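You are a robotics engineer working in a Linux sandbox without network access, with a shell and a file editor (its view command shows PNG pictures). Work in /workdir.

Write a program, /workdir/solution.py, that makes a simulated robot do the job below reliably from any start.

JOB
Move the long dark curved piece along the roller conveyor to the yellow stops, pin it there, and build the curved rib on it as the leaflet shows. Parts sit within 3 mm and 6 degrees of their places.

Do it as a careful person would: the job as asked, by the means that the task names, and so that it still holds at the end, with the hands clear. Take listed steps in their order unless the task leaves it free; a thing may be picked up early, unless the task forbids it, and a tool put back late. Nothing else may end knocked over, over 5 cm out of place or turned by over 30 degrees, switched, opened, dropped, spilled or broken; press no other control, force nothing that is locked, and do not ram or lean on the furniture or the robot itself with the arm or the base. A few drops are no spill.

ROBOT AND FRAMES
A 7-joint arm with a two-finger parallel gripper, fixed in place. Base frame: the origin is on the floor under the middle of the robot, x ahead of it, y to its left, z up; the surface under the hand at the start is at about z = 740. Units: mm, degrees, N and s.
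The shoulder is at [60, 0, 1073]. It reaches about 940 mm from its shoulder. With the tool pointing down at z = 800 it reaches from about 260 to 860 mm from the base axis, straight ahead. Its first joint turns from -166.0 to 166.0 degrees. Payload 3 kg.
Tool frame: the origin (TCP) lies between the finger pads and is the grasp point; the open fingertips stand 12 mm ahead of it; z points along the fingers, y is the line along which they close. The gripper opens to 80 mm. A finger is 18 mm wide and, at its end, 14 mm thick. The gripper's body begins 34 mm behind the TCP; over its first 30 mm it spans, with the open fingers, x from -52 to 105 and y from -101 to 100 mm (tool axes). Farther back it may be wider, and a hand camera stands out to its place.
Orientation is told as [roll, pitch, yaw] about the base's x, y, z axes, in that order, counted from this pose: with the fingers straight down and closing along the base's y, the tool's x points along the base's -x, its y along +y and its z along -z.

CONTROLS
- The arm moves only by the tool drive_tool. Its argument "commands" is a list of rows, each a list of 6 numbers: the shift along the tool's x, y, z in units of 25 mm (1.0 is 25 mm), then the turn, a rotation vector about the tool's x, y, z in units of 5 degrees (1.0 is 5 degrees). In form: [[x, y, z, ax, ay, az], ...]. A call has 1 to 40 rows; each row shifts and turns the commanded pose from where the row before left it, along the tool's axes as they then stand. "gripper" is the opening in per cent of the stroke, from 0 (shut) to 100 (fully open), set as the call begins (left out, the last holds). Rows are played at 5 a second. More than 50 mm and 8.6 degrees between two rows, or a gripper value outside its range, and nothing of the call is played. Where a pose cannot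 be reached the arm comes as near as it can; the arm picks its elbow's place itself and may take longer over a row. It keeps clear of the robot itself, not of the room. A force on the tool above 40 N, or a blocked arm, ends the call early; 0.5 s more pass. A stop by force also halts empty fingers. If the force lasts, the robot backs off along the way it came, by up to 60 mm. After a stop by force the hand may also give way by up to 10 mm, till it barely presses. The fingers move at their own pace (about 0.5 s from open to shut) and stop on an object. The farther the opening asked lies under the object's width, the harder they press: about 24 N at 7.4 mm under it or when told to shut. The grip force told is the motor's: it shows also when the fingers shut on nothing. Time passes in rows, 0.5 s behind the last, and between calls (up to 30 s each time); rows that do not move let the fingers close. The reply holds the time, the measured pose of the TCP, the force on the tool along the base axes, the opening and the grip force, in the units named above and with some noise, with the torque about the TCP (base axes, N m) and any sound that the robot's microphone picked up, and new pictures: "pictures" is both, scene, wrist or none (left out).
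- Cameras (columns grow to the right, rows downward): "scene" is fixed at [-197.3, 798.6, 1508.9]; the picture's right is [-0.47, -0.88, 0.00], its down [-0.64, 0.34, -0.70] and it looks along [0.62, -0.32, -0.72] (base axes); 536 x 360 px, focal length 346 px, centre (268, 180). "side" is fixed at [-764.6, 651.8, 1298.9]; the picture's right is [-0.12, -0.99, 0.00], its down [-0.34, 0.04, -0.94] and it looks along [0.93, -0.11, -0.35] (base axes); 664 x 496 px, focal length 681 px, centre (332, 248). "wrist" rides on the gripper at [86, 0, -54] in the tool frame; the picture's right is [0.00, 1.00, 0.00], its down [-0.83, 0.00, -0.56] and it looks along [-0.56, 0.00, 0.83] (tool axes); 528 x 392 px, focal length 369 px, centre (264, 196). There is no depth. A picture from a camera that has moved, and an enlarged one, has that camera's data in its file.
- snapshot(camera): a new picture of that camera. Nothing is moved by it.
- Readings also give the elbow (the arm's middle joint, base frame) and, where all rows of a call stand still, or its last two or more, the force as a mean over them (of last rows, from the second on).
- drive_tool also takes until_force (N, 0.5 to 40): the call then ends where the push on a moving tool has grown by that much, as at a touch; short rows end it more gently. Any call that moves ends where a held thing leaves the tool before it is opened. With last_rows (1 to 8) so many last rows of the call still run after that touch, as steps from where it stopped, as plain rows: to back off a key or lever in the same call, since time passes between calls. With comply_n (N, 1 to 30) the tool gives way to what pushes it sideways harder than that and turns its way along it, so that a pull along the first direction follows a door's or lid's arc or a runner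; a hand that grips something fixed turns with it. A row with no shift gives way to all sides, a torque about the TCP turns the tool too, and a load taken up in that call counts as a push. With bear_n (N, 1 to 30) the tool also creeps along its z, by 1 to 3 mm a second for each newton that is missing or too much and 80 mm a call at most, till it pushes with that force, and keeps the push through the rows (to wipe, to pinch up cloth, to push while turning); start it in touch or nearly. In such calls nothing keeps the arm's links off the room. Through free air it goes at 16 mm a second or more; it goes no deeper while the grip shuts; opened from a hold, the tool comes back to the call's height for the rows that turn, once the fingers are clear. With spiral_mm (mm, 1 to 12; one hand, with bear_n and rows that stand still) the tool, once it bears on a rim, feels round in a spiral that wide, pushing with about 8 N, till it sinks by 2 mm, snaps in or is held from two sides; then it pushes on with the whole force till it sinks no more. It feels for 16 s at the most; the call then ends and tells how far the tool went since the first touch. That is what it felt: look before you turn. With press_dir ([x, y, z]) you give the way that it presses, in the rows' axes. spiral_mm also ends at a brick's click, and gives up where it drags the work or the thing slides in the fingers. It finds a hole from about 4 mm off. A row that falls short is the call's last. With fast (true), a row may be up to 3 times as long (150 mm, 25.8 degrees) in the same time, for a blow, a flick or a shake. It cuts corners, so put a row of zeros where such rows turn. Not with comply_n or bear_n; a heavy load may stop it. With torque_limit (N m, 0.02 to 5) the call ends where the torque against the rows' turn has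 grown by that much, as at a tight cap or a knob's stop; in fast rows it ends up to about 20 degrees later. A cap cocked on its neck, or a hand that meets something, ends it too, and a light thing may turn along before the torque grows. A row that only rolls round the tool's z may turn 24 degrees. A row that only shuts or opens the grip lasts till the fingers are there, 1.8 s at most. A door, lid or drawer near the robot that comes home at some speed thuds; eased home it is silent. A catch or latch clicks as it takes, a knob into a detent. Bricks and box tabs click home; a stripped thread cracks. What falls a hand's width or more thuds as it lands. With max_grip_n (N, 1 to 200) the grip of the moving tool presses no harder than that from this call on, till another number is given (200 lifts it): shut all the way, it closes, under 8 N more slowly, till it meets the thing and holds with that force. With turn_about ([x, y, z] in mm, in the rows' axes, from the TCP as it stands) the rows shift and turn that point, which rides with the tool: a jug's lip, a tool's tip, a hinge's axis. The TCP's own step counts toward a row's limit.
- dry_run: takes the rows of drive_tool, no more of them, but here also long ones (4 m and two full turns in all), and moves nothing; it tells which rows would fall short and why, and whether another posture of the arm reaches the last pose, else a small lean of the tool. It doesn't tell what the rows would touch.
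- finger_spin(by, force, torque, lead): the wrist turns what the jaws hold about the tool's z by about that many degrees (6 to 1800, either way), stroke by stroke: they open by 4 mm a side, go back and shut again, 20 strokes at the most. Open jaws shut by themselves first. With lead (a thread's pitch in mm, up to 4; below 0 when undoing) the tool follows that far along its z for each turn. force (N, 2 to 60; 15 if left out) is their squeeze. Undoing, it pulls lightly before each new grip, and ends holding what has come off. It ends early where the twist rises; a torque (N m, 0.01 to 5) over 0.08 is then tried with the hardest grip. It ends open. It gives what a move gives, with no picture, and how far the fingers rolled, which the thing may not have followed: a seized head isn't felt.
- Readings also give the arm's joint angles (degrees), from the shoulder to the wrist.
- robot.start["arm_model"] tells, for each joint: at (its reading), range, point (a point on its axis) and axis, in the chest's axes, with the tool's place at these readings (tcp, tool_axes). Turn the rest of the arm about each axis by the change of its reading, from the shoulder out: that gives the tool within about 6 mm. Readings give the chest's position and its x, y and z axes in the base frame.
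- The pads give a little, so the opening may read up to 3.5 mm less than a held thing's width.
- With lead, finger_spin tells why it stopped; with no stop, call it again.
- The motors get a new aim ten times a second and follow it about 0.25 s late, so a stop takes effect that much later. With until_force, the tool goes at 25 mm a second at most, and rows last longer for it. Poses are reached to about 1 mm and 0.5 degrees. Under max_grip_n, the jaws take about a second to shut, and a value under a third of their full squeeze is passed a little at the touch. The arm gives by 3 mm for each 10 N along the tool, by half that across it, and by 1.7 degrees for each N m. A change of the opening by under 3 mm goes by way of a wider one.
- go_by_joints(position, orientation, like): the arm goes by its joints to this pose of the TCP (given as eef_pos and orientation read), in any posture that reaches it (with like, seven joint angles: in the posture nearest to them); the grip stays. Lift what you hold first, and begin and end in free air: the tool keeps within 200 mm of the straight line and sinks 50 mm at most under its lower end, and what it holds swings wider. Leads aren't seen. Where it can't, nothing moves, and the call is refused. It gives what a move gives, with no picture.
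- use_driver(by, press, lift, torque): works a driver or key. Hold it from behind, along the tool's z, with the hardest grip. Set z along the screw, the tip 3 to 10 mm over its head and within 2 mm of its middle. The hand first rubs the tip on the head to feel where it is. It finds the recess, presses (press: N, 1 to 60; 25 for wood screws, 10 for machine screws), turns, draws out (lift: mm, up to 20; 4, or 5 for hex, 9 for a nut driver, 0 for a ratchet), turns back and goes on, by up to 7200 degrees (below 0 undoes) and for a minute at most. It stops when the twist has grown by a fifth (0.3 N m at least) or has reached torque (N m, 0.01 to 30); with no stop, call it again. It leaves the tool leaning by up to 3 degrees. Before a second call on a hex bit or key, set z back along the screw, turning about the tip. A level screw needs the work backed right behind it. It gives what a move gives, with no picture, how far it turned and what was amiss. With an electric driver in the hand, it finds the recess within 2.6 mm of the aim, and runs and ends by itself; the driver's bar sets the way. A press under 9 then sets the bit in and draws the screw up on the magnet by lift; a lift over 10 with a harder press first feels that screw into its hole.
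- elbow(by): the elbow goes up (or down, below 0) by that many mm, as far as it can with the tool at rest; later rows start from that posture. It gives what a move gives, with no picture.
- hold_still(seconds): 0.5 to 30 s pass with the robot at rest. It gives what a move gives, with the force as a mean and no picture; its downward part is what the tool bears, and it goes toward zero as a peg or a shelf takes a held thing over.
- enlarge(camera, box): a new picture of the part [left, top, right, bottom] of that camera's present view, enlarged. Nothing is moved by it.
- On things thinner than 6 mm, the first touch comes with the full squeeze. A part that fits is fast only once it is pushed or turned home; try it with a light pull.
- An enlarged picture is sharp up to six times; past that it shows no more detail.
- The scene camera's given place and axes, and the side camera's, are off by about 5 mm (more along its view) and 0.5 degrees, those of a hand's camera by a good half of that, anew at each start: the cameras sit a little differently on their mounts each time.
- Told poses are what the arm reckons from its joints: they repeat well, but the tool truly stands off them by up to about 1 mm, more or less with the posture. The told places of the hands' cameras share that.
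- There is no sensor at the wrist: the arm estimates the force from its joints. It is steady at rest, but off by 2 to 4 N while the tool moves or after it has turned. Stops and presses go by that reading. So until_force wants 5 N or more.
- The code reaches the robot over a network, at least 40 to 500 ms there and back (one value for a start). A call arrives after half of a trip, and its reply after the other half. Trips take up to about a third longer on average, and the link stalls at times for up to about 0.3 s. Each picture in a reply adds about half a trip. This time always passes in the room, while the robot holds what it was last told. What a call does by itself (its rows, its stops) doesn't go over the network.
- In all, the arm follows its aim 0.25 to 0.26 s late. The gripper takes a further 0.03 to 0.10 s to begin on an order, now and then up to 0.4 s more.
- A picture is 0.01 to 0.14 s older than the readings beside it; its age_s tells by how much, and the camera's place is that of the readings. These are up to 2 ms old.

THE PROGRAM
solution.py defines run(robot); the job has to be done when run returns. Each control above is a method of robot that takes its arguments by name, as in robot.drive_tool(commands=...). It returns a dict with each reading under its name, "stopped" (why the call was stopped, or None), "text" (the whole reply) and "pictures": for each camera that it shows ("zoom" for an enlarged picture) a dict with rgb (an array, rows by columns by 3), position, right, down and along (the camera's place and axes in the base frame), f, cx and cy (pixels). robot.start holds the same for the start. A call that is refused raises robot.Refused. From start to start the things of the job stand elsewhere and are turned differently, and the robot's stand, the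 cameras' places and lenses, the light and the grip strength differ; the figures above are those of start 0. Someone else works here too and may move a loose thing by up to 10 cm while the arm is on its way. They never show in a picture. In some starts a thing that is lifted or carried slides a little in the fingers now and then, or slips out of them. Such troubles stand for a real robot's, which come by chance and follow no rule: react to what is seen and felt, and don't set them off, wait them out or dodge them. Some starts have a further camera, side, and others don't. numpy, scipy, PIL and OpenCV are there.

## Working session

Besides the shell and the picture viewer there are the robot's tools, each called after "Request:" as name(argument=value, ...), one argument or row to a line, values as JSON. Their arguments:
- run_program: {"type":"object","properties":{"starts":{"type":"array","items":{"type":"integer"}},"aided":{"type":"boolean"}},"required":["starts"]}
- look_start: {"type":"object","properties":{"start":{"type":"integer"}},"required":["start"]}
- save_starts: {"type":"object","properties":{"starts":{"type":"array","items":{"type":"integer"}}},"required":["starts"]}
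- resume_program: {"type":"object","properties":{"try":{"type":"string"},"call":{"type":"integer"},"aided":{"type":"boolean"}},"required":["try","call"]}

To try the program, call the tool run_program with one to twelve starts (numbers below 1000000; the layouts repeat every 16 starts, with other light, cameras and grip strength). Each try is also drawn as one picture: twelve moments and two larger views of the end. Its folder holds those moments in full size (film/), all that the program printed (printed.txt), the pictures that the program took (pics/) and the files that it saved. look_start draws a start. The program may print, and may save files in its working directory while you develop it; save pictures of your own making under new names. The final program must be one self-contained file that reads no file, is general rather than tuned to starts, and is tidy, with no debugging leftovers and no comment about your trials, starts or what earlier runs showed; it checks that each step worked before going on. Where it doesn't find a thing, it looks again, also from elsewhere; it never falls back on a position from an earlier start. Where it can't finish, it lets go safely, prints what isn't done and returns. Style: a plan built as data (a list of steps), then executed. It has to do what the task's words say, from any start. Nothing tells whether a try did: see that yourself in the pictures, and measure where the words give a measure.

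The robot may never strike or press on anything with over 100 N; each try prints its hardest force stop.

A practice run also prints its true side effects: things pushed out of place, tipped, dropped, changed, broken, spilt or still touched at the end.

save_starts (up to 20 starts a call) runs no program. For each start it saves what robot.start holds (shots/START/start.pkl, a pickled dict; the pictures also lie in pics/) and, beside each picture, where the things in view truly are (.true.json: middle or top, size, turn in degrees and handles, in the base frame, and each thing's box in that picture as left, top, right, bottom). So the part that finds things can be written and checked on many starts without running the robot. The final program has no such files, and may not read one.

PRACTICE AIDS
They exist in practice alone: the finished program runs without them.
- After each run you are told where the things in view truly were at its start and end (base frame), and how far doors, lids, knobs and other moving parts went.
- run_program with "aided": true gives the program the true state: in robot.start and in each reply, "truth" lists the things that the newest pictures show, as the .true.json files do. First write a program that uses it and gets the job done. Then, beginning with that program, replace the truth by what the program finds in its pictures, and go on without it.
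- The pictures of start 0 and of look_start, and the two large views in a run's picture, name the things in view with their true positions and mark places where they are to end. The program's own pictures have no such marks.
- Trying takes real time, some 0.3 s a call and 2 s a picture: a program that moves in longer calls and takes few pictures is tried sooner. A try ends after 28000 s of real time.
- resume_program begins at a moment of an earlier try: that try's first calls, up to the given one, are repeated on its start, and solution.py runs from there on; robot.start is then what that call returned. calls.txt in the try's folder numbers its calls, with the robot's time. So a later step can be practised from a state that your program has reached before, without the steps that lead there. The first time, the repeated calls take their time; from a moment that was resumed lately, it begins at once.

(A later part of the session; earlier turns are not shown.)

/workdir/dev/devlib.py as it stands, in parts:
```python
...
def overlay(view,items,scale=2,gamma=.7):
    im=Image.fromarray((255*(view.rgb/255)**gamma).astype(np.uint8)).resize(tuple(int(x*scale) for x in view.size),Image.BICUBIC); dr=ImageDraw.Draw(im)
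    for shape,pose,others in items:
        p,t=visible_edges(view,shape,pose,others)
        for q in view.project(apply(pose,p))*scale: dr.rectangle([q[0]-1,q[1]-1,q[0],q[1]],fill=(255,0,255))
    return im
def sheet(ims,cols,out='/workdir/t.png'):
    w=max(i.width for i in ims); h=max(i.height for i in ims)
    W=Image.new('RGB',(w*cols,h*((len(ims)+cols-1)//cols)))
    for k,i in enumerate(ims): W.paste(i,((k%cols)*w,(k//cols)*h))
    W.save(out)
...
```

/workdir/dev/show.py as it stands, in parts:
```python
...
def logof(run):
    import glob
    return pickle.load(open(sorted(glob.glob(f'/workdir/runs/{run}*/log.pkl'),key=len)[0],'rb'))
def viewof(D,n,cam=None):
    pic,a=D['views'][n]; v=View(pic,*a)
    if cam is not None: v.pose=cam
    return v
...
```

```bash
cd /workdir/dev; sed -n 1,290p p5_job.py
```

```text
# ---------------------------------------------------------------- the worker

HOVER = 50.0
TRAVEL_MARGIN = 10
SAG = 22.0
RELEASE_PLAY = 12.0
TOLERANCE = 3.0
NUDGE = shift(x=0.8)
# How a part may have shifted in the fingers (along and about the tool's axes), and how far that is doubted.
SLIDES = [((0.6, 0.6, 1.5, 0.5, 1, 0.5), 0.0), ((4, 0.3, 9, 0.5, 1, 0.5), 0.07), ((4, 0.3, 9, 8, 15, 0.5), 0.14)]
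SURVEY = [((x, -100, -30), 20) for x in (-560, -380, -160, 60, 280)] + [((0, 20, 0), 34)]
CLOSE_LOOKS = [((0, -5),), ((65, 0), (-65, 0)), ((0, 34), (115, 0))]
LAYING_SPOTS = np.array([[x, -228, TABLE] for x in range(-330, 300, 60)] + [[-345, -150, TABLE]], float)


@dataclass(eq=False)
class Part:
    """A part and its pose. `places` are where it has been or was to go; the first is where the overview shows it."""
    kind: Kind
    pose: np.ndarray
    places: list = field(default_factory=list)

    @property
    def middle(self):
        return apply(self.pose, self.kind.centre)

    def sits_at(self, pose):
        return self.kind.distance(self.pose, pose) < TOLERANCE


class Worker:
    """The arm together with what is known of the bench.

    `parts` are those whose poses are known; the poses of the `missing` ones tell where to look first.
    `overview` holds the first pictures of the whole bench. `done` gives, for the name of each finished step, the part that it has put in place.
    """

    def __init__(self, robot):
        self.arm = Arm(robot)
        self.first_views = [View(picture) for picture in robot.start["pictures"].values()]
        self.station = None
        self.parts, self.missing, self.overview, self.done = [], [], [], {}
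        self.held = self.in_hand = None

    def things(self, *without):
        """What may hide a part, as (shape, pose) pairs."""
        return [(FURNITURE, self.station)] + [(part.kind.shape, part.pose) for part in self.parts if part not in without]

    def ground(self, margin, *without):
        station = shift(z=-TABLE_HEIGHT) if self.station is None else self.station
        return Ground(station, [part for part in self.parts if part not in without + (self.held,)], margin)

    def forget(self, part):
        """Counts a part as missing, and the steps that placed it as not done."""
        self.parts.remove(part)
        self.missing.append(part)
        self.done = {name: placed for name, placed in self.done.items() if placed is not part}

    # ------------------------------------------------------------ moving and looking

    def travel(self, target):
        """Goes to a pose over the lowest arch that keeps the hand and its load clear."""
        points = hand_points(self.arm.width)
        if self.held:
            sagged = inverse(self.arm.pose) @ raised(self.arm.pose @ self.in_hand, -SAG)
            points = np.vstack([points, apply(sagged, self.held.kind.skin)])
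        poses = [self.arm.aim] + way(self.arm.aim, target, 10)
        lifts = np.maximum(0, TRAVEL_MARGIN - self.ground(TRAVEL_MARGIN).gap(poses, points))
        self.arm.go(*[raised(poses[k], lifts[k]) for k in arch(lifts) if lifts[k] > 0], target,
                    step=30.0 if self.held else 40.0)

    def look_from(self, tool):
        self.travel(tool)
        self.arm.raise_elbow()
        if self.arm.width < STROKE - 3:
            self.arm.open(STROKE)
        return self.arm.look()

    def look_at(self, point, distance, *angles):
        """Pictures of a point from those (yaw, pitch) angles that can be reached.

        Yaw 0 is from the robot's side; pitch 34 looks straight down.
        """
        camera = (CAMERA_IN_TOOL @ shift(z=distance))[:3, 3]
        ground, views = self.ground(20), []
        for yaw, pitch in angles:
            for lean in range(0, 45, 4):
                tool = (shift(*point) @ turn(z=heading(point - SHOULDER)) @ turn(y=-lean) @ turn(z=yaw)
                        @ turn(y=pitch) @ DOWN @ shift(*-camera))
                if (strain(tool) < np.inf and stretch(tool) < 695 and ground.gap(tool, hand_points(STROKE)) > 20
                        and self.arm.reaches(tool)):
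                    views.append(self.look_from(tool))
                    break
        return views

    def fitted(self, part, guess, views, spread, reach):
        """The pose near a guess in which the views show the part, and how well they do."""
        kind, others = part.kind, self.things(part)
        pose, support = fit_pose(kind.shape, guess, views, spread, others, reach, shift(*Part(kind, guess).middle))
        painted = max(colour_share(view, kind, pose, others) for view in views) > 0.5
        return pose, support * painted

    def measure(self, part, views, spread, reach=3.0, least=0.55):
        """Corrects a part's pose by the views; a part that they do not show there is missing."""
        pose, support = self.fitted(part, part.pose, views, spread, reach)
        if support < least:
            self.forget(part)
            raise Trouble(f"the {part.kind.name} is not where it should be")
        part.pose = pose

    # ------------------------------------------------------------ finding parts

    def survey(self):
        """Pictures of the whole bench, taken from the same poses each time."""
        if self.overview:
            return [self.look_from(view.tool) for view in self.overview]
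        views = []
        for spot, pitch in SURVEY:
            point = apply(self.station, spot)
            views += self.look_at(point, 400, (heading(self.station[:3, 1]) - heading(point - SHOULDER), pitch))
        self.overview = views
        return views

    def news(self, views):
        """A survey's views with only the edges that are new since the overview and not due to known parts."""
        if views is self.overview:
            return views
        explained = [apply(part.pose, solid.edges[:, :3]) for part in self.parts for solid in part.kind.shape]
        explained += [apply(part.places[0], part.kind.fine_skin) for part in self.parts + self.missing
                      if part.places and (part in self.missing or not part.sits_at(part.places[0]))]
        return [view.news(earlier, np.vstack(explained)) for view, earlier in zip(views, self.overview)]

    def sightings(self, view, sought):
        """Poses in which a view seems to show a missing part at rest, and how well, the likeliest first."""
        kind, ground = sought.kind, self.ground(0)
        fits = [self.fitted(sought, guess, [view], (3, 3, 3, 4, 4, 4), 4.0)
                for rest, level in itertools.product(kind.rests, kind.levels)
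                for guess in outline_matches(view, kind, rest, self.station[2, 3] + level)
                if -25 < ground.gap(guess, kind.skin) < 25]
        result, pixels = [], [view.project(part.middle) for part in self.parts if part.kind is kind]
        for pose, support in sorted(fits, key=lambda pair: -pair[1]):
            pixel = view.project(Part(kind, pose).middle)
            if support > 0.45 and all(np.linalg.norm(pixel - other) > 12 for other in pixels):
                result.append((pose, support))
                pixels.append(pixel)
        return result

    def leads(self, sought, views, news):
        """Poses near which a missing part may be, each with the support that a closer look has to reach.

        First come places that are known for its kind, then what has changed, then whatever has its outline.
        """
        kind = sought.kind
        places = [place for part in self.parts + self.missing if part.kind is kind for place in part.places]
        for place in [sought.pose] + places:
            if not self.knows(kind, place) and self.fitted(sought, place, views, (3, 3, 3, 4, 4, 4), 3.0)[1] > 0.55:
                yield place, 0.7
        if news is not views and kind.scatter is TUMBLED:
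            for point in busiest_places(news, self.ground(0).grid(12), 11)[:4]:
                yield shift(*point - kind.centre), 0.62
        doubtful = []
        elsewhere = (view for angles in ((0, -10), (80, 0), (-80, 0)) for view in self.look_at(sought.middle, 340, angles))
        for view in itertools.chain(sorted(views, key=lambda view: view.off_axis(sought.middle)), elsewhere):
            for pose, support in self.sightings(view, sought)[:3]:
                if support > 0.65:
                    yield pose, 0.72
                else:
                    doubtful.append((support, pose))
        for _, pose in sorted(doubtful, key=lambda pair: -pair[0])[:5]:
            yield pose, 0.72

    def knows(self, kind, pose):
        return any(np.linalg.norm(part.middle - apply(pose, kind.centre)) < 6 for part in self.parts if part.kind is kind)

    def examine(self, sought, guess, views):
        """Looks at a lead from more and more sides; gives the pose that suits best and how well it does."""
        kind, ground, middle = sought.kind, self.ground(0), Part(sought.kind, guess).middle
        about = shift(*middle) @ turn(z=heading(guess[:3, 0]))
        far, near, pose = sorted(views, key=lambda view: view.off_axis(middle))[:2], [], guess
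        for number, angles in enumerate(CLOSE_LOOKS):
            near += self.look_at(middle, kind.sight, *angles)
            starts = [pose] + (scatter_search(kind, guess, far + near, kind.scatter, about, ground) if number else [])
            fits = [self.fitted(sought, start, far[:1] + near, (4, 4, 4, 6, 6, 4), 3.0 if number else 5.0)
                    for start in starts]
            pose, support = max(fits, key=lambda pair: pair[1] * (not self.knows(kind, pair[0])))
            if support > (0.8, 0.74, 0)[number] or number and support < 0.55:
                break
        plausible = near and not self.knows(kind, pose) and self.ground(2).gap(pose, kind.skin) < 6
        return pose, support * bool(plausible)

    def settled(self, kind, pose):
        """The pose made to rest squarely on the ground, where it all but does."""
        for rest, spin in itertools.product(kind.rests, kind.alike):
            square = levelled(pose @ spin @ inverse(rest.pose)) @ rest.pose
            if np.abs(apply(square, kind.surface) - apply(pose @ spin, kind.surface)).max() < 1.6:
                gap = self.ground(0).gap(square, kind.skin)
                return raised(square, -gap) if abs(gap) < 3 else square
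        return pose

    def search(self):
        """Looks over the bench, checks on the loose parts and finds those that are missing."""
        views = self.survey()
        for part in [part for part in self.parts if part not in self.done.values()]:
            if self.fitted(part, part.pose, views, (1, 1, 1, 1, 1, 1), 2.0)[1] < 0.6:
                self.forget(part)
        for sought in self.missing[::-1]:
            news = self.news(views)
            for guess, least in self.leads(sought, views, news):
                pose, support = self.examine(sought, guess, news)
                if support > least:
                    break
            else:
                raise Trouble(f"a {sought.kind.name} is nowhere to be seen")
            sought.pose = pose if sought.kind.distance(pose, sought.pose) < 2 else self.settled(sought.kind, pose)
            sought.places = sought.places or [sought.pose]
            self.missing.remove(sought)
            self.parts.append(sought)

    def loose(self, kind):
        """The parts of a kind that are not yet fitted, all of them found."""
        if self.missing:
            self.search()
        return [part for part in self.parts if part.kind is kind and (kind is LONG or part not in self.done.values())]

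    # ------------------------------------------------------------ gripping

    def choose_grip(self, part, grips, outlook):
        """The cost of the easiest grip that has room and suits the work, and that grip.

        outlook(part, in_hand, width) gives the cost of the work and the tool's pose at its end.
        """
        roomy, tight = self.ground(4, part), self.ground(1, part)
        least, best = np.inf, None
        for cost, grip in sorted(((grip.cost + strain(part.pose @ grip.tool), grip) for grip in grips),
                                 key=lambda pair: pair[0]):
            tool = part.pose @ grip.tool
            if cost >= least:
                break
            if roomy.gap(tool, hand_points(grip.width, grip.width + grip.play)) < 0.5:
                cost, grip = cost + 3, replace(grip, play=7.0)
                if tight.gap(tool, hand_points(grip.width, grip.width + grip.play)) < 0.5:
                    continue
            further, end = outlook(part, inverse(grip.tool), grip.width)
            if cost + further < least and self.arm.reaches(raised(tool, HOVER), tool, raised(end, HOVER), end):
                least, best = cost + further, grip
        return least, best

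    def rough_grips(self, part):
        """Grips from above, as deep as there is room for, that need not be square to the part."""
        ground, cloud = self.ground(1, part), apply(part.pose, part.kind.fine_skin[::3])
        size = np.linalg.norm(cloud - part.middle, axis=1).max()
        for yaw, roll, lean, offset in itertools.product(range(0, 360, 15), (0, -4, 4, -12, 12), (0, -18, 18, -32, 32),
                                                         size * np.array([0, -0.15, 0.15, -0.3, 0.3])):
            tool = shift(*part.middle) @ turn(z=yaw) @ shift(offset) @ turn(roll, lean) @ DOWN
            local = apply(inverse(tool), cloud)
            across = local[np.abs(local[:, 0]) < PAD_HALF_WIDTH, 1]
            if not len(across) or np.ptp(across) > STROKE - 12:
                continue
            tool = tool @ shift(y=(across.min() + across.max()) / 2)
            tool = raised(tool, max(0.0, 1 - ground.gap(tool, hand_points(np.ptp(across), np.ptp(across) + 7))))
            local = apply(inverse(tool), cloud)
            pinched = local[(np.abs(local[:, 0]) < PAD_HALF_WIDTH) & (local[:, 2] < PAD_END - 1.5)]
            if len(pinched) < 10 or np.ptp(pinched[:, 1]) < 0.8 * np.ptp(across) or local[:, 2].min() < -32:
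                continue
            sides = [pinched[sign * pinched[:, 1] > (sign * pinched[:, 1]).max() - 1].mean(0) for sign in (1, -1)]
            skew = angle_between(sides[0] - sides[1], np.array([0.0, 1.0, 0.0]))
            shallow = max(sides[0][2], sides[1][2], 4.0)
            off_centre = np.linalg.norm((apply(tool, (sides[0] + sides[1]) / 2) - part.middle)[:2])
            cost = (skew / 8) ** 2 + shallow + off_centre / 5 + abs(roll) / 4 + abs(lean) / 10
            yield Grip(inverse(part.pose) @ tool, np.ptp(across), cost, feel=shallow > 4)

    def grasp(self, part, grip):
        """Looks at the part once more from just above it, then goes down and shuts the hand on it."""
        self.arm.open(grip.width + grip.play)
        self.travel(raised(part.pose @ grip.tool, HOVER))
        self.measure(part, [self.arm.look()], (2, 2, 0.7, 0, 0, 2))
        target = part.pose @ grip.tool
        self.arm.go(raised(target, 40), step=15)
        self.arm.lower(target[2, 3] - (5 if grip.feel else 0), 7.0)
        if self.arm.stopped:
            self.arm.move(raised(self.arm.aim, 1.0))
        if self.arm.pose[2, 3] < target[2, 3] + 4:
            self.arm.open(0.0)
        if not 0.6 * grip.width < self.arm.width < grip.width + 3:
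            self.arm.open(grip.width + grip.play)
            self.forget(part)
            raise Trouble(f"the fingers did not close on the {part.kind.name}")
        unsquared = untwist(inverse(self.arm.pose) @ target) * [1, 0, 1, 0, 1, 0]
```

```bash
cd /workdir/dev; sed -n 290,560p p5_job.py
```

```text
        unsquared = untwist(inverse(self.arm.pose) @ target) * [1, 0, 1, 0, 1, 0]
        self.held, self.in_hand, self.arm.loaded = part, twist(unsquared) @ inverse(grip.tool), True

    def pick_up(self, kind, outlook):
        """Takes a loose part in a grip that suits the work; one that lies awkwardly is first laid out afresh."""
        for _ in range(3):
            parts = self.loose(kind)
            choices = [self.choose_grip(part, kind.all_grips, outlook) + (part,) for part in parts]
            _, grip, part = min(choices, key=lambda choice: choice[0])
            if grip:
                self.grasp(part, grip)
                return self.arm.go(raised(self.arm.pose, 15), step=8)
            part = max(parts, key=lambda part: not any(part.sits_at(self.station @ rack) for rack in kind.racks))
            _, grip = self.choose_grip(part, self.rough_grips(part), self.place_to_lay)
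            if not grip:
                break
            self.grasp(part, grip)
            self.lay_down()
        raise Trouble(f"the {kind.name} cannot be gripped as it lies")

    def look_in_hand(self):
        """Finds how the held part truly sits between the fingers, and gives the picture."""
        part, view = self.held, self.arm.look()
        fits = []
        for spread, doubt in SLIDES:
            guess = view.tool @ self.in_hand
            if doubt:
                guess = scatter_search(part.kind, raised(guess, -8), [view], spread, view.tool)[0]
            pose, support = fit_pose(part.kind.shape, guess, [view], np.clip(spread, 0.5, 2), self.things(part), 3.0,
                                     view.tool)
            fits.append((support - doubt, pose))
        support, part.pose = max(fits, key=lambda pair: pair[0])
        if support < 0.5:
            raise Trouble(f"the {part.kind.name} is not seen in the hand")
        self.in_hand = inverse(view.tool) @ part.pose
        return view

    def release(self):
        """Opens the hand and lifts it clear."""
        self.held.pose = self.arm.pose @ self.in_hand
        self.held = None
        self.arm.open(self.arm.width + RELEASE_PLAY)
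        self.arm.go(raised(self.arm.aim, HOVER), step=20)

    # ------------------------------------------------------------ putting things right

    def place_to_lay(self, part, in_hand, width):
        """The cost of laying a held part on a clear piece of the table, and the tool's pose for it."""
        kind, ground, hand = part.kind, self.ground(15, part), hand_points(width + RELEASE_PLAY)
        least, best = np.inf, None
        for spot in LAYING_SPOTS:
            laid = self.station @ shift(*spot) @ kind.rests[0].pose
            if ground.gap(laid, kind.skin) < -1:
                continue
            for spin, most in itertools.product(kind.alike[::len(kind.alike) // 8 + 1], (45, 25)):
                tool = laid @ spin @ inverse(in_hand)
                lean = lean_and_yaw(tool)[0]
                excess = max(0.0, np.linalg.norm(lean) - most)
                tool = shift(*laid[:3, 3]) @ turn(*-unit(lean) * excess) @ shift(*-laid[:3, 3]) @ tool
                tool = raised(tool, -ground.gap(tool @ in_hand, kind.skin))
                cost = strain(tool) + excess / 10 + np.linalg.norm(tool[:3, 3] - part.middle) / 300
                if cost < least and ground.gap(tool, hand) > -0.5:
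                    least, best = cost, tool
        return least, best

    def lay_down(self, right_here=False):
        """Puts the held part on a clear piece of the table, or for want of one on what is under it."""
        part = self.held
        _, tool = self.place_to_lay(part, self.in_hand, self.arm.width)
        if tool is not None and not right_here:
            self.travel(raised(tool, SAG + 15))
        self.arm.lower(self.station[2, 3] + TABLE, 7.0)
        self.forget(part)
        self.release()

    def clear_hand(self, right_here):
        """Lifts the hand off the work and empties it; a part that it has lost counts as missing."""
        if self.held and not self.arm.loaded:
            self.forget(self.held)
            self.held = None
        if self.arm.pose[2, 3] < TABLE_HEIGHT + 150:
            self.arm.move(raised(self.arm.pose, 30), step=10)
        if self.held:
            self.lay_down(right_here)

    def recover(self):
        """Leaves the hand empty and clear after a trouble."""
        for right_here in (False, False, True, True):
            try:
                return self.clear_hand(right_here)
            except (Trouble, self.arm.robot.Refused) as trouble:
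                print(f"clearing the hand: {trouble}")


# ---------------------------------------------------------------- the steps

def find_station(worker, step):
    """Finds the fixture, and from several views of it how the hand's camera truly sits."""
    guess, score = max(map(station_in, worker.first_views), key=lambda pair: pair[1])
    spots = [apply(turn(z=angle), [700, 0, TABLE_HEIGHT]) for angle in (30, 0, 60, -30, 90, -60)]
    if score > 2.5:
        spots.insert(0, apply(guess, [0, -60, 0]))
    for view in (view for spot in spots for view in worker.look_at(spot, 400, (0, 15))):
        station, score = station_in(view)
        if score > 3.5:
            station, support = fit_pose(FIT_UP_PLATE, station, [view], (8, 8, 8, 0, 0, 2), reach=10.0)
            if support > 0.4:
                break
    else:
        raise Trouble("the fixture is not to be seen")
    worker.station = station
    views = ([view] + worker.look_at(apply(station, [150, 10, 0]), 220, (-80, 0), (0, -15), (0, 34), (100, 0))
             + worker.look_at(apply(station, [-140, 10, 0]), 220, (100, 10), (0, 10)))
    mount, station, worst = calibrate(views, station)
    if worst < 0.5:
        raise Trouble("the views of the fixture do not agree")
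    worker.arm.mount, worker.station = mount, station
    worker.parts = [Part(kind, station @ rack, [station @ rack]) for kind in KINDS for rack in kind.racks]
    worker.missing = [Part(kind, station @ shift(*area)) for kind in KINDS for area in kind.areas]


def find_parts(worker, step):
    worker.search()


def slide(worker, step):
    """Draws the long piece over the rollers and the plate to its seat, without lifting it."""
    piece, = worker.loose(LONG)
    via, goal = worker.station @ step.via, worker.station @ step.seat
    route = ([via] if apply(inverse(via), piece.middle)[0] < 0 else []) + [goal @ NUDGE]
    ground = worker.ground(3, piece)

    def outlook(_, in_hand, width):
        tools = [raised(pose, piece.pose[2, 3] - pose[2, 3]) @ inverse(in_hand) for pose in [piece.pose] + route]
        sweep = [tool for start, end in zip(tools, tools[1:]) for tool in way(start, end, 6)]
        clear = min(ground.gap(sweep, hand_points(width)).min(), ground.gap(tools[-1], hand_points(width + RELEASE_PLAY)))
        return max(map(strain, tools[1:])) if clear > 0 else np.inf, tools[-1]

    if LONG.distance(piece.pose, goal) > step.within:
        _, grip = worker.choose_grip(piece, LONG.grips, outlook)
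        if not grip:
            raise Trouble("the long piece cannot be gripped as it lies")
        worker.grasp(piece, grip)
        worker.arm.move(*[raised(pose, piece.pose[2, 3] - pose[2, 3]) @ inverse(worker.in_hand) for pose in route],
                        step=step.pace)
        worker.release()
        piece.pose = raised(levelled(piece.pose), goal[2, 3] - piece.pose[2, 3])
        worker.measure(piece, [worker.arm.look()] + worker.look_at(piece.middle, 300, (0, 25)), (4, 4, 0.3, 0, 0, 2), 5.0)
    if LONG.distance(piece.pose, goal) > step.within:
        raise Trouble("the long piece has not come to its place")
    return piece


def fit(worker, step):
    """Picks up a part, seats it in its host and lets go."""
    kind, host, arm = step.kind, worker.done[step.host], worker.arm
    for part in worker.loose(kind):
        if part.sits_at(host.pose @ step.seat):
            return part

    def outlook(part, in_hand, width, margin=2):
        ground, seats = worker.ground(margin, part), [host.pose @ step.seat @ spin for spin in kind.alike]
        if ground.gap(seats[0], kind.skin) > -kind.tab - 2.5:
            for tool in sorted((seat @ inverse(in_hand) for seat in seats), key=strain):
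                if strain(tool) < np.inf and ground.gap(tool, hand_points(width, width + RELEASE_PLAY)) > margin - 0.5:
                    return strain(tool), tool
        return np.inf, None

    def seated_tool():
        _, tool = outlook(worker.held, worker.in_hand, arm.width, margin=0)
        if tool is None:
            raise Trouble(f"the {kind.name} cannot be seated as it is held")
        return tool

    worker.pick_up(kind, outlook)
    part = worker.held
    part.places.append(host.pose @ step.seat)
    for _ in range(3):
        aside = host.pose @ shift(y=-step.aside) @ inverse(host.pose)
        worker.travel(raised(aside @ seated_tool(), kind.tab + SAG + TRAVEL_MARGIN + 2))
        worker.measure(host, [worker.look_in_hand()], (1.5, 1.5, 1, 0, 0, 0.5))
        target = seated_tool()
        arm.go(raised(target, kind.tab + 8), step=10)
        arm.lower(target[2, 3] - 12, 14.0)
        if arm.pose[2, 3] > target[2, 3] + 1.5:
            arm.feel_in()
        if arm.pose[2, 3] < target[2, 3] + 2:
            break
        arm.go(raised(arm.pose, 12), step=8)
    else:
        raise Trouble(f"the {kind.name} does not go in")
    worker.release()
    check_seat(worker, step, part, [arm.look()])
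    return part


def check_seat(worker, step, part, views):
    """Raises a trouble unless the views show the part in the step's seat."""
    part.pose = seat = (worker.done[step.host].pose if step.host else worker.station) @ step.seat
    worker.measure(part, views, (1, 1, 2, 2, 2, 1), least=0.5)
    if not part.sits_at(seat):
        worker.forget(part)
        raise Trouble(f"the {part.kind.name} is not in its seat")
    part.pose = levelled(part.pose)


def inspect(worker, step):
    """Looks along the rib and checks each part that has been fitted."""
    views = [view for x in (-110, 0, 110)
             for view in worker.look_at(apply(worker.station, [x, 20, 30]), 240, (0, -10))]
    last_steps = {worker.done[earlier.name]: earlier for earlier in PLAN if worker.done.get(earlier.name)}
    for part, earlier in last_steps.items():
        check_seat(worker, earlier, part, views)


# ---------------------------------------------------------------- the plan

@dataclass
class Step:
    """One step of the plan.

    seat: where its part goes, in the frame of the part of the step `host`, or else of the station.
    aside: how far short of the seat a part that would hide its host is held for the last look.
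    via, pace, within: a slide's way point, its length a row and how near it has to come.
    """
    name: str
    action: callable
    kind: Kind = None
    seat: np.ndarray = None
    host: str = ""
    aside: float = 0.0
    via: np.ndarray = None
    pace: float = 0.0
    within: float = 0.0


BASE, TOP = "long piece to the stops", "short strip"
PLAN = [
    Step("find the fixture", find_station),
    Step("find the parts", find_parts),
    Step("long piece onto the plate", slide, LONG, shift(-45, 1), via=shift(-250, 1), pace=16, within=70),
    Step(BASE, slide, LONG, LONG_SEAT, via=shift(-6, -3) @ LONG_SEAT, pace=5, within=2.5),
    *[Step(f"pin {n}", fit, PIN, on_arc(length, THICK), BASE) for n, length in enumerate(PIN_ARCS[::-1], 1)],
    *[Step(f"web {n}", fit, WEB, on_arc(length, THICK) @ turn(z=90), BASE) for n, length in enumerate(WEB_ARCS[::-1], 1)],
    Step("check the pins and webs", inspect),
    Step(TOP, fit, STRIP, shift(z=THICK + 40), BASE, aside=50),
    *[Step(f"lug {n}", fit, LUG, on_arc(length, THICK), TOP) for n, length in enumerate(LUG_ARCS[::-2], 1)],
    Step("lifting eye", fit, EYE, on_arc(LUG_ARCS[1], THICK), TOP),
    Step("check the rib", inspect),
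]
MOST_TRIES = 5


def run(robot):
    """Does the first step of the plan that is not done, until all are or one has been tried too often."""
    worker, tries = Worker(robot), collections.Counter()
    while left := [step for step in PLAN if step.name not in worker.done]:
        step = left[0]
        tries[step.name] += 1
        if tries[step.name] > MOST_TRIES:
            print("Not done:", ", ".join(step.name for step in left))
            return
        try:
            placed = step.action(worker, step)
            worker.done[step.name] = placed
        except (Trouble, robot.Refused) as trouble:
            print(f"{step.name}: {trouble}")
            worker.recover()
    print("The rib is built.")
```

```bash
cd /workdir/dev; cat tail.py; cat x_drop.py; cat show.py; cat ev.sh; cat devlib.py; cat res.py; cat edit.py; ls /workdir /workdir/runs 2>/dev/null | head -80; nproc
```

```text
# ================================================================ development only
import pickle as _pk, time as _time, traceback as _tb
np.set_printoptions(precision=2, suppress=True, linewidth=200)
_D = {"fits": [], "views": [], "calls": [], "states": [], "w": None}
_SHAPES = {id(v): k for k, v in list(globals().items()) if k.endswith("_SHAPE") or k in ("FIT_UP_PLATE", "FINGER", "FURNITURE", "FIXED")}
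_name = lambda shape: _SHAPES.get(id(shape), "FIXED")
def _rel(p):
    w = _D["w"]
    return untwist(p if w is None or w.station is None else inverse(w.station) @ p)
_view_init = View.__init__
def _vi(self, picture, *a, **k):
    _view_init(self, picture, *a, **k); self.n = len(_D["views"]); self.args = a
    _D["views"].append(({k: v for k, v in picture.items()}, a))
View.__init__ = _vi
_fit = fit_pose
def fit_pose(shape, pose, views, spread, others=(), reach=3.0, about=None, **k):
    out = _fit(shape, pose, views, spread, others, reach, about, **k)
    _D["fits"].append(dict(shape=_name(shape), guess=pose, views=[v.n for v in views], cams=[v.pose for v in views], spread=spread,
                           others=[(_name(s), p) for s, p in others], reach=reach, about=about, pose=out[0], support=out[1]))
    if not _D.get("quiet"): print(f"   fit#{len(_D['fits'])-1} {_name(shape)} v{[v.n for v in views]} sup {out[1]:.2f} at {_rel(out[0])} moved {untwist(inverse(pose if about is None else about) @ out[0] @ inverse(pose) @ (pose if about is None else about))}")
    return out
_read = Arm.read
def _rd(self, reply):
    _D["ncalls"] += 1
    try: r = _read(self, reply)
    except Trouble:
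        _D["calls"].append({k: v for k, v in reply.items() if k != "pictures"})
        print(f"  c{len(_D['calls'])-1} t{reply['t']:.0f} {_rel(self.pose)[:3]} SLIPPED", (self.stopped or "")[:20]); raise
    _D["calls"].append({k: v for k, v in reply.items() if k != "pictures"})
    extra = [l for l in reply["text"].splitlines() if not l.startswith(("t:", "eef", "orient", "force", "torque", "width", "finger_f", "joint", "elbow", "chest", "mean force", "stopped in row", "picture", "wrist"))]
    lean, yaw = lean_and_yaw(self.pose)
    extra = [l for l in extra if not l.startswith(("truth", "true", "stops so", "joints allow"))]
    print(f"  c{len(_D['calls'])-1} t{reply['t']:.0f} {_rel(self.pose)[:3]} lean {np.linalg.norm(lean):.1f} yaw {yaw:.1f} st {stretch(self.pose):.0f} w {self.width} f {self.force}", (self.stopped or "")[:50], " ".join(extra)[:200])
    return r
Arm.read = _rd
_winit = Worker.__init__
def _wi(self, robot):
    _D["w"] = None; _winit(self, robot); _D["w"] = self
Worker.__init__ = _wi
def _state(w):
    return dict(call=_D["ncalls"], mount=w.arm.mount, station=w.station, parts=[(p.kind.name, p.pose) for p in w.parts],
                missing=[(p.kind.name, p.pose) for p in w.missing], places=[list(p.places) for p in w.parts + w.missing], overview=[v.n for v in w.overview], done={k: p and w.parts.index(p) for k, p in w.done.items()})
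_D["ncalls"] = -1
_reaches = Arm.reaches
def _rc(self, *t):
    ok = _reaches(self, *t); _D["ncalls"] += 1
    if not ok: print("   dry_run: short")
    return ok
Arm.reaches = _rc
_grasp = Worker.grasp
def _gr(self, part, grip):
    print(f"   GRASP {part.kind.name} at {_rel(part.pose)} grip {untwist(grip.tool @ DOWN)} w {grip.width:.1f} cost {grip.cost:.1f} play {grip.play} feel {grip.feel}")
    return _grasp(self, part, grip)
Worker.grasp = _gr
_examine = Worker.examine
def _ex(self, sought, guess, views):
    n = len(_D["views"]); st = _state(self); out = _examine(self, sought, guess, views)
    _D.setdefault("exams", []).append(dict(kind=sought.kind.name, hint=sought.pose, guess=guess, far=[v.n for v in views], views=list(range(n, len(_D["views"]))), out=out, state=st, call=len(_D["calls"]) - 1))
    tr = [t for c in _D["calls"][-6:] for t in c.get("truth") or [] if t["name"][-5:] == sought.kind.name[-5:]]
    mid = apply(out[0], (sought.kind.skin.max(0) + sought.kind.skin.min(0)) / 2)
    t = min(tr, key=lambda t: np.linalg.norm(t["centre"] - mid)) if tr else None
    print(f"   EXAM#{len(_D['exams'])-1} {sought.kind.name} guess {_rel(guess)[:3].round()} -> {_rel(out[0]).round()} tilt {angle_between(out[0][:3, 2], UP):.0f} sup {out[1]:.2f} views {len(_D['views']) - n}", t and f"true err {np.linalg.norm(t['centre'] - mid):.1f} tilt {t['tilt']}")
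    return out
Worker.examine = _ex
_sight = Worker.sightings
def _sg(self, view, sought):
    _D["quiet"] = True; out = _sight(self, view, sought); _D["quiet"] = False
    _D.setdefault("sights", []).append(dict(kind=sought.kind.name, hint=sought.pose, view=view.n, out=out, state=_state(self), call=len(_D["calls"]) - 1))
    print(f"   SIGHT#{len(_D['sights'])-1} {sought.kind.name} v{view.n}:", [(_rel(p)[:3].round().tolist(), round(s, 2)) for p, s in out[:4]], f"cpu {_time.process_time():.0f}")
    return out
Worker.sightings = _sg
_survey0 = Worker.survey
def _sv(self):
    out = _survey0(self); _D.setdefault("surveys", []).append(dict(views=[v.n for v in out], state=_state(self))); print("   SURVEY", [v.n for v in out])
    return out
Worker.survey = _sv
def _wrap(action):
    def act(worker, step):
        _D["states"].append((step.name, _state(worker)))
        print(f"== {step.name} (call {_D['ncalls']}, cpu {_time.process_time():.0f})")
        try:
            return action(worker, step)
        except Trouble as t:
            print("!! trouble:", t); _D.setdefault("troubles", []).append(f"{step.name}: {t}"); raise
        finally:
            if action.__name__ == "find_station" and worker.station is not None:
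                print("   mount", untwist(worker.arm.mount), "station", untwist(worker.station))
    return act
for _s in PLAN: _s.action = _wrap(_s.action)
_run = run
def run(robot):
    try:
        _run(robot)
    except Exception:
        print(_tb.format_exc())
    finally:
        _w, _D["w"] = _D["w"], None
        _pk.dump(_D, open("log.pkl", "wb"))
        print("." + " " * 2300 + ".")
        print("SLIPS", [t.split(":")[0] for t in _D.get("troubles", []) if "slipped" in t], "TROUBLES", [t[:70] for t in _D.get("troubles", []) if "slipped" not in t], "LEFT", [s.name for s in PLAN if s.name not in _w.done], "cpu", round(_time.process_time()), "calls", len(_D["calls"]), "views", len(_D["views"]))

# development only: let go of the part somewhere on its way
import os as _os
_DROP = dict(p=0.5, seen=set(), rng=np.random.default_rng(int.from_bytes(_os.urandom(4), "little")))
_travel = Worker.travel
def _tr(self, target):
    rng = _DROP["rng"]
    if not self.held or id(self.held) in _DROP["seen"]:
        return _travel(self, target)
    _DROP["seen"].add(id(self.held))
    if rng.random() > _DROP["p"]:
        return _travel(self, target)
    arm, got = self.arm, []
    arm.go = lambda *t, **k: got.append(t)
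    try: _travel(self, target)
    finally: del arm.go
    poses = arm.route(got[0], 10.0)
    k = int(rng.integers(1, len(poses))) if rng.random() < 0.4 else int(rng.integers(1, min(12, len(poses))))
    arm.go(*poses[2:k:3], poses[k] @ twist(rng.normal(size=6) * [1.5, 1.5, 0, 2, 3, 2]), step=30.0)
    print("   FORCED DROP", self.held.kind.name, _rel(arm.pose)[:3])
    _D.setdefault("drops", []).append((self.held.kind.name, _rel(arm.pose)[:3].round().tolist(), len(_D["calls"])))
    arm.stand(2, gripper=min(100.0, (arm.width + 14) / 0.8))
    arm.stand(3, gripper=0.0)
    arm.stand(3, gripper=0.0)
    print("   (still held)")
    return _travel(self, target)
Worker.travel = _tr
def _run(robot):
    worker, tries, skipped = Worker(robot), collections.Counter(), set()
    while left := [step for step in PLAN if step.name not in worker.done and step.name not in skipped and (not step.host or step.host in worker.done)]:
        step = left[0]
        tries[step.name] += 1
        if tries[step.name] > 4:
            print("SKIP", step.name); skipped.add(step.name); worker.missing = []
            if step.kind is not None:
                odd = [p for p in worker.parts if p.kind is step.kind and p not in worker.done.values() and not p.sits_at(p.places[0])]
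                for k, p in enumerate(odd): worker.done[f"dummy {step.name} {k}"] = p
            continue
        try:
            placed = step.action(worker, step)
            worker.done[step.name] = placed
        except (Trouble, robot.Refused) as trouble:
            print(f"{step.name}: {trouble}")
            if "nowhere" in str(trouble): tries[step.name] += 4
            worker.recover()
"""show.py run cols scale fit#... : overlays of logged fits (prefix v for plain views)"""
import sys
from devlib import *
FIXED=FURNITURE+FIT_UP_PLATE
def logof(run):
    import glob
    return pickle.load(open(sorted(glob.glob(f'/workdir/runs/{run}*/log.pkl'),key=len)[0],'rb'))
def viewof(D,n,cam=None):
    pic,a=D['views'][n]; v=View(pic,*a)
    if cam is not None: v.pose=cam
    return v
def fitof(D,k):
    f=D['fits'][k]; vs=[viewof(D,n,c) for n,c in zip(f['views'],f['cams'])]
    return f,vs,globals()[f['shape']],[(globals()[s],p) for s,p in f['others']]
if __name__=='__main__':
    D=logof(sys.argv[1]); sc=float(sys.argv[3]); ims=[]
    for a in sys.argv[4:]:
        if a[0]=='v': ims.append(overlay(viewof(D,int(a[1:])),[],sc,.85)); continue
        f,vs,shape,oth=fitof(D,int(a))
        for v in vs: ims.append(overlay(v,[(shape,f['pose'],oth+v.fingers)],sc,.85))
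    sheet(ims,int(sys.argv[2]))
#!/bin/bash
# ev.sh run_start [from] : events only
grep -h "^==\|!!\|EXAM\|GRASP\|FORCED\|SKIP\|SLIPPED\|clearing\|dry_run\|Traceback\|Error" /workdir/runs/$1/printed.txt | sed -n "/${2:-==}/,/${3:-XXXX}/p" | sed -e 's/  */ /g' -e 's/\. / /g' -e 's/\.\]/]/g' -e 's/\(\.[0-9]\)[0-9]/\1/g' | uniq -c | sed 's/^ *1 //' | cut -c1-190
import pickle,os
from PIL import Image, ImageDraw
_d=os.path.dirname(os.path.abspath(__file__))
for _f in ('p1_geometry.py','p2_drawing.py','p3_vision.py'):
    if os.path.exists(_d+'/'+_f): exec(open(_d+'/'+_f).read())
def load(f,mount=np.eye(4)): return View(pickle.load(open(f,'rb'))['pic'],mount)
def overlay(view,items,scale=2,gamma=.7):
    im=Image.fromarray((255*(view.rgb/255)**gamma).astype(np.uint8)).resize(tuple(int(x*scale) for x in view.size),Image.BICUBIC); dr=ImageDraw.Draw(im)
    for shape,pose,others in items:
        p,t=visible_edges(view,shape,pose,others)
        for q in view.project(apply(pose,p))*scale: dr.rectangle([q[0]-1,q[1]-1,q[0],q[1]],fill=(255,0,255))
    return im
def sheet(ims,cols,out='/workdir/t.png'):
    w=max(i.width for i in ims); h=max(i.height for i in ims)
    W=Image.new('RGB',(w*cols,h*((len(ims)+cols-1)//cols)))
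    for k,i in enumerate(ims): W.paste(i,((k%cols)*w,(k//cols)*h))
    W.save(out)
def bundle(build,x0,spread,reaches,verbose=True):
    """build(x)-> list of (view,camera,shape,pose,others); shapes may change with x (same topology)."""
    from scipy.optimize import least_squares
    x=np.array(x0,float); x0=x.copy(); spread=np.array(spread,float)
    for reach in reaches:
        M=[]
        for view,cam,shape,pose,others in build(x):
            view.pose=cam
            E=np.vstack([p.edges for p in shape]); p,t=visible_edges(view,shape,pose,others)
            from scipy.spatial import cKDTree
            if len(p)==0: M.append(None); continue
            idx=cKDTree(E[:,:6]).query(np.c_[p,t])[1]
            M.append((idx,len(E))+match_edges(view,apply(pose,p),t@pose[:3,:3].T,reach))
        def res(x):
            out=[]
            for (view,cam,shape,pose,_),m in zip(build(x),M):
                if m is None: continue
                E=np.vstack([p.edges for p in shape])
                if len(E)!=m[1]: return None
                out.append(((view.project(apply(pose,E[m[0],:3]),cam)-m[2])*m[3]).sum(1))
            return np.concatenate(out)
        w=np.concatenate([m[4] for m in M if m]); e=res(x); J=[]
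        for k in range(len(x)):
            for h in (1e-3,-1e-3):
                r=res(x+h*np.eye(len(x))[k])
                if r is not None: J.append((r-e)/h); break
        J=np.array(J).T
        for sc in (.6,.35,.2,.2):
            tr=w/(1+(e/max(sc*reach,.4))**2)**2
            H=(J.T*tr)@J+np.diag(spread**-2); st=np.linalg.solve(H,-(J.T*tr)@e-(x-x0)/spread**2); x+=st; e=e+J@st
    if verbose: print('n',len(e),'support',np.mean((w>0)&(abs(e)<.9)).round(3),'med',np.median(abs(e[w>0])).round(3))
    return x
"""res.py run 'step name' [nth] -> x_res.py with the state at that step; prints the call to resume from"""
import sys
from show import *
D=logof(sys.argv[1]); st=[s for n,s in D['states'] if n==sys.argv[2]][int(sys.argv[3]) if len(sys.argv)>3 else 0]
L=lambda a: 'np.array(%r)'%np.round(a,7).tolist()
P=lambda ps: ', '.join('Part(_KINDS[%r],%s)'%(k,L(p)) for k,p in ps)
open('x_res.py','w').write(f"""
_KINDS={{k.name:k for k in KINDS}}
_wi0=Worker.__init__
def _wi1(self,robot):
    _D["ncalls"]={st['call']-1}
    _wi0(self,robot); self.arm.mount={L(st['mount'])}; self.station={L(st['station'])}
    self.parts=[{P(st['parts'])}]; self.missing=[{P(st['missing'])}]
    self.done={{k:None if i is None else self.parts[i] for k,i in {st['done']!r}.items()}}
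Worker.__init__=_wi1
""")
print('call',st['call'])
def sub(f,a,b,n=1):
    s=open(f).read(); assert s.count(a)>=1,(f,a); open(f,'w').write(s.replace(a,b) if n==0 else s.replace(a,b,n))
def cut(f,a,b,new=''):
    s=open(f).read(); i=s.index(a); j=s.index(b,i) if b else len(s); open(f,'w').write(s[:i]+new+s[j:])
/workdir:
dev
m_scene.png
m_wrist.png
pics
runs
shots
solution.py
start0
t.png
t2.png

/workdir/runs:
002_start1
003_start0
004_start0
005_start0
006_start0
007_start0
008_start0
009_start0
010_start0
011_start0
012_start0
013_start0
014_start0
015_start1
015_start12
015_start2
015_start3
015_start8
015_start9
016_start10
016_start11
016_start12
016_start13
016_start14
016_start15
016_start4
016_start5
016_start6
016_start7
016_start9
017_start0
018_start0
019_start10
019_start12
019_start13
019_start14
019_start5
019_start6
019_start9
020_start10
021_start10
022_start1
022_start11
022_start2
022_start3
022_start4
022_start7
022_start8
022_start9
023_start1
024_start2
024_start9
025_start0
025_start11
025_start13
025_start3
025_start7
025_start8
026_start4
026_start9
2
```

```bash
cd /workdir/dev; cp -r /workdir/dev/old2 /tmp/old2_bak 2>/dev/null; mkdir -p old3; cp p*.py old3/; python3 - <<'E'
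from show import *
D=logof('026_start4')
print(D['surveys'][0]['views'], len(D['views']))
sheet([overlay(viewof(D,n),[],1,.85) for n in D['surveys'][-1]['views']],3)
E
./ev.sh 026_start4 "== lug 1" | head -70
```

```text
[10, 11, 12, 13, 14, 15] 172
== lug 1 (call 274, cpu 44)
 GRASP fixing lug at [ 50.7 -159.5 -37.3 -0 -0 90 ] grip [ 0 0 21 0 -0 0] w 6.0 cost 1.0 play 14.0 feel False
 FORCED DROP fixing lug [ 65.3 15.3 117.0]
 c237 t560 [ 65.3 15.2 117.0] SLIPPED 
!! trouble: the part has slipped out of the hand
== lug 1 (call 286, cpu 44)
 EXAM#6 fixing lug guess [ -41 -159 -37] -> [ -41 -159 -37 0 0 90] tilt 0 sup 0.8 views 3 true err 1.2 tilt 0
 EXAM#7 fixing lug guess [-48 -0 -2] -> [-48 1 -2 3 2 42] tilt 4 sup 0.0 views 3 true err 131.9 tilt 0
 EXAM#8 fixing lug guess [20 -0 -2] -> [19 1 0 4 1 43] tilt 4 sup 0.0 views 3 true err 79.5 tilt 0
 EXAM#9 fixing lug guess [-128 -4 6] -> [-130 -5 8 -2 -0 44] tilt 2 sup 0.0 views 3 true err 185.0 tilt 0
 EXAM#10 fixing lug guess [112 -4 6] -> [111 -2 4 2 -0 49] tilt 2 sup 0.0 views 3 true err 75.9 tilt 0
 EXAM#11 fixing lug guess [65 16 59] -> [ 66 16 64 -0 -0 -13] tilt 0 sup 0.9 views 3 true err 1.3 tilt 0
 GRASP fixing lug at [ 65.7 15.8 63.8 -0.3 -0.2 -12.9] grip [ 0 0 16 0 -0 180] w 6.0 cost 0.0 play 14.0 feel False
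!! trouble: the fixing lug is not where it should be
== lug 1 (call 367, cpu 107)
 EXAM#12 fixing lug guess [66 16 64] -> [ 66 16 63 -0 -0 -13] tilt 0 sup 0.9 views 1 true err 0.9 tilt 0
 GRASP fixing lug at [ 65.8 16.0 63.4 -0.2 -0.0 -12.7] grip [ 0 0 16 0 -0 180] w 6.0 cost 0.0 play 14.0 feel False
== lug 2 (call 398, cpu 111)
 GRASP fixing lug at [ -41.3 -158.9 -36.8 0.2 0.3 90.2 ] grip [ 0 0 21 0 -0 0] w 6.0 cost 1.0 play 14.0 feel False
!! trouble: the fixing lug is not where it should be
== lug 2 (call 403, cpu 111)
 EXAM#13 fixing lug guess [ -41 -159 -37] -> [ -41 -159 -37 -0 1 90] tilt 1 sup 0.8 views 3 true err 0.9 tilt 0
 GRASP fixing lug at [ -41.1 -159.1 -37.1 -0.1 0.5 90.0] grip [ 0 0 21 0 -0 0] w 6.0 cost 1.0 play 14.0 feel False
 FORCED DROP fixing lug [-55.3 -45.7 94.7]
 c358 t878 [-55.6 -45.9 95.5] SLIPPED 
!! trouble: the part has slipped out of the hand
== lug 2 (call 437, cpu 115)
 EXAM#14 fixing lug guess [ 32 -92 -50] -> [ 38 -93 -43 -81 21 -17] tilt 83 sup 0.9 views 3 true err 0.6 tilt 82
 GRASP fixing lug at [ 37.9 -92.9 -43.2 -80.5 20.6 -17.2] grip [ -0.7 -11.9 11.4 50.6 -78.7 91.9] w 39.3 cost 11.2 play 14.0 feel True
!! trouble: the fingers did not close on the fixing lug
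== lug 2 (call 471, cpu 122)
 EXAM#15 fixing lug guess [ 0 -92 -50] -> [ 11 -91 -43 33 102 118] tilt 83 sup 0.9 views 3 true err 1.0 tilt 82
 GRASP fixing lug at [ 10.6 -90.9 -43.4 33.0 101.7 118.5 ] grip [ -2.8 11.8 9.4 -90.1 -41.3 -27.8] w 40.4 cost 13.1 play 14.0 feel True
 EXAM#16 fixing lug guess [ 272 -213 -46] -> [ 271 -211 -45 90 -2 -2] tilt 90 sup 0.9 views 1 true err 0.2 tilt 90
 GRASP fixing lug at [ 270.5 -211.3 -45 89.9 -2.0 -2.0] grip [ 0 12.7 17.0 -31.3 31.3 85.9] w 34.0 cost 4.0 play 14.0 feel True
!! trouble: the arm did not arrive (blocked or out of reach)
SKIP lug 2
== lifting eye (call 541, cpu 129)
 GRASP lifting eye at [ 4.7 -159.5 -37.3 -0 -0 90 ] grip [ 0 0 24 0 -0 0] w 6.0 cost 0.0 play 14.0 feel False
 FORCED DROP lifting eye [ 3.4 -104.6 54.7]
 c457 t1104 [ 3.3 -104.7 54.7] SLIPPED 
!! trouble: the part has slipped out of the hand
== lifting eye (call 553, cpu 130)
 EXAM#17 lifting eye guess [ 256 -228 -57] -> [ 258 -229 -57 -3 -2 44] tilt 4 sup 0.0 views 3 true err 227.1 tilt 77
 EXAM#18 lifting eye guess [ 64 -128 -57] -> [ 55 -97 -43 76 4 3] tilt 76 sup 0.9 views 3 true err 0.9 tilt 77
 GRASP lifting eye at [ 55.2 -97.3 -43.1 76.3 4.4 3.2] grip [ 0 13.0 21.5 -35.9 35.9 84.6] w 34.0 cost 4.6 play 14.0 feel True
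!! trouble: the lifting eye is not where it should be
== lifting eye (call 604, cpu 139)
 EXAM#19 lifting eye guess [ 1 27 56] -> [ 0 28 56 0 -0 -0] tilt 0 sup 0.9 views 1 true err 0.5 tilt 0
== check the rib (call 620, cpu 140)
```

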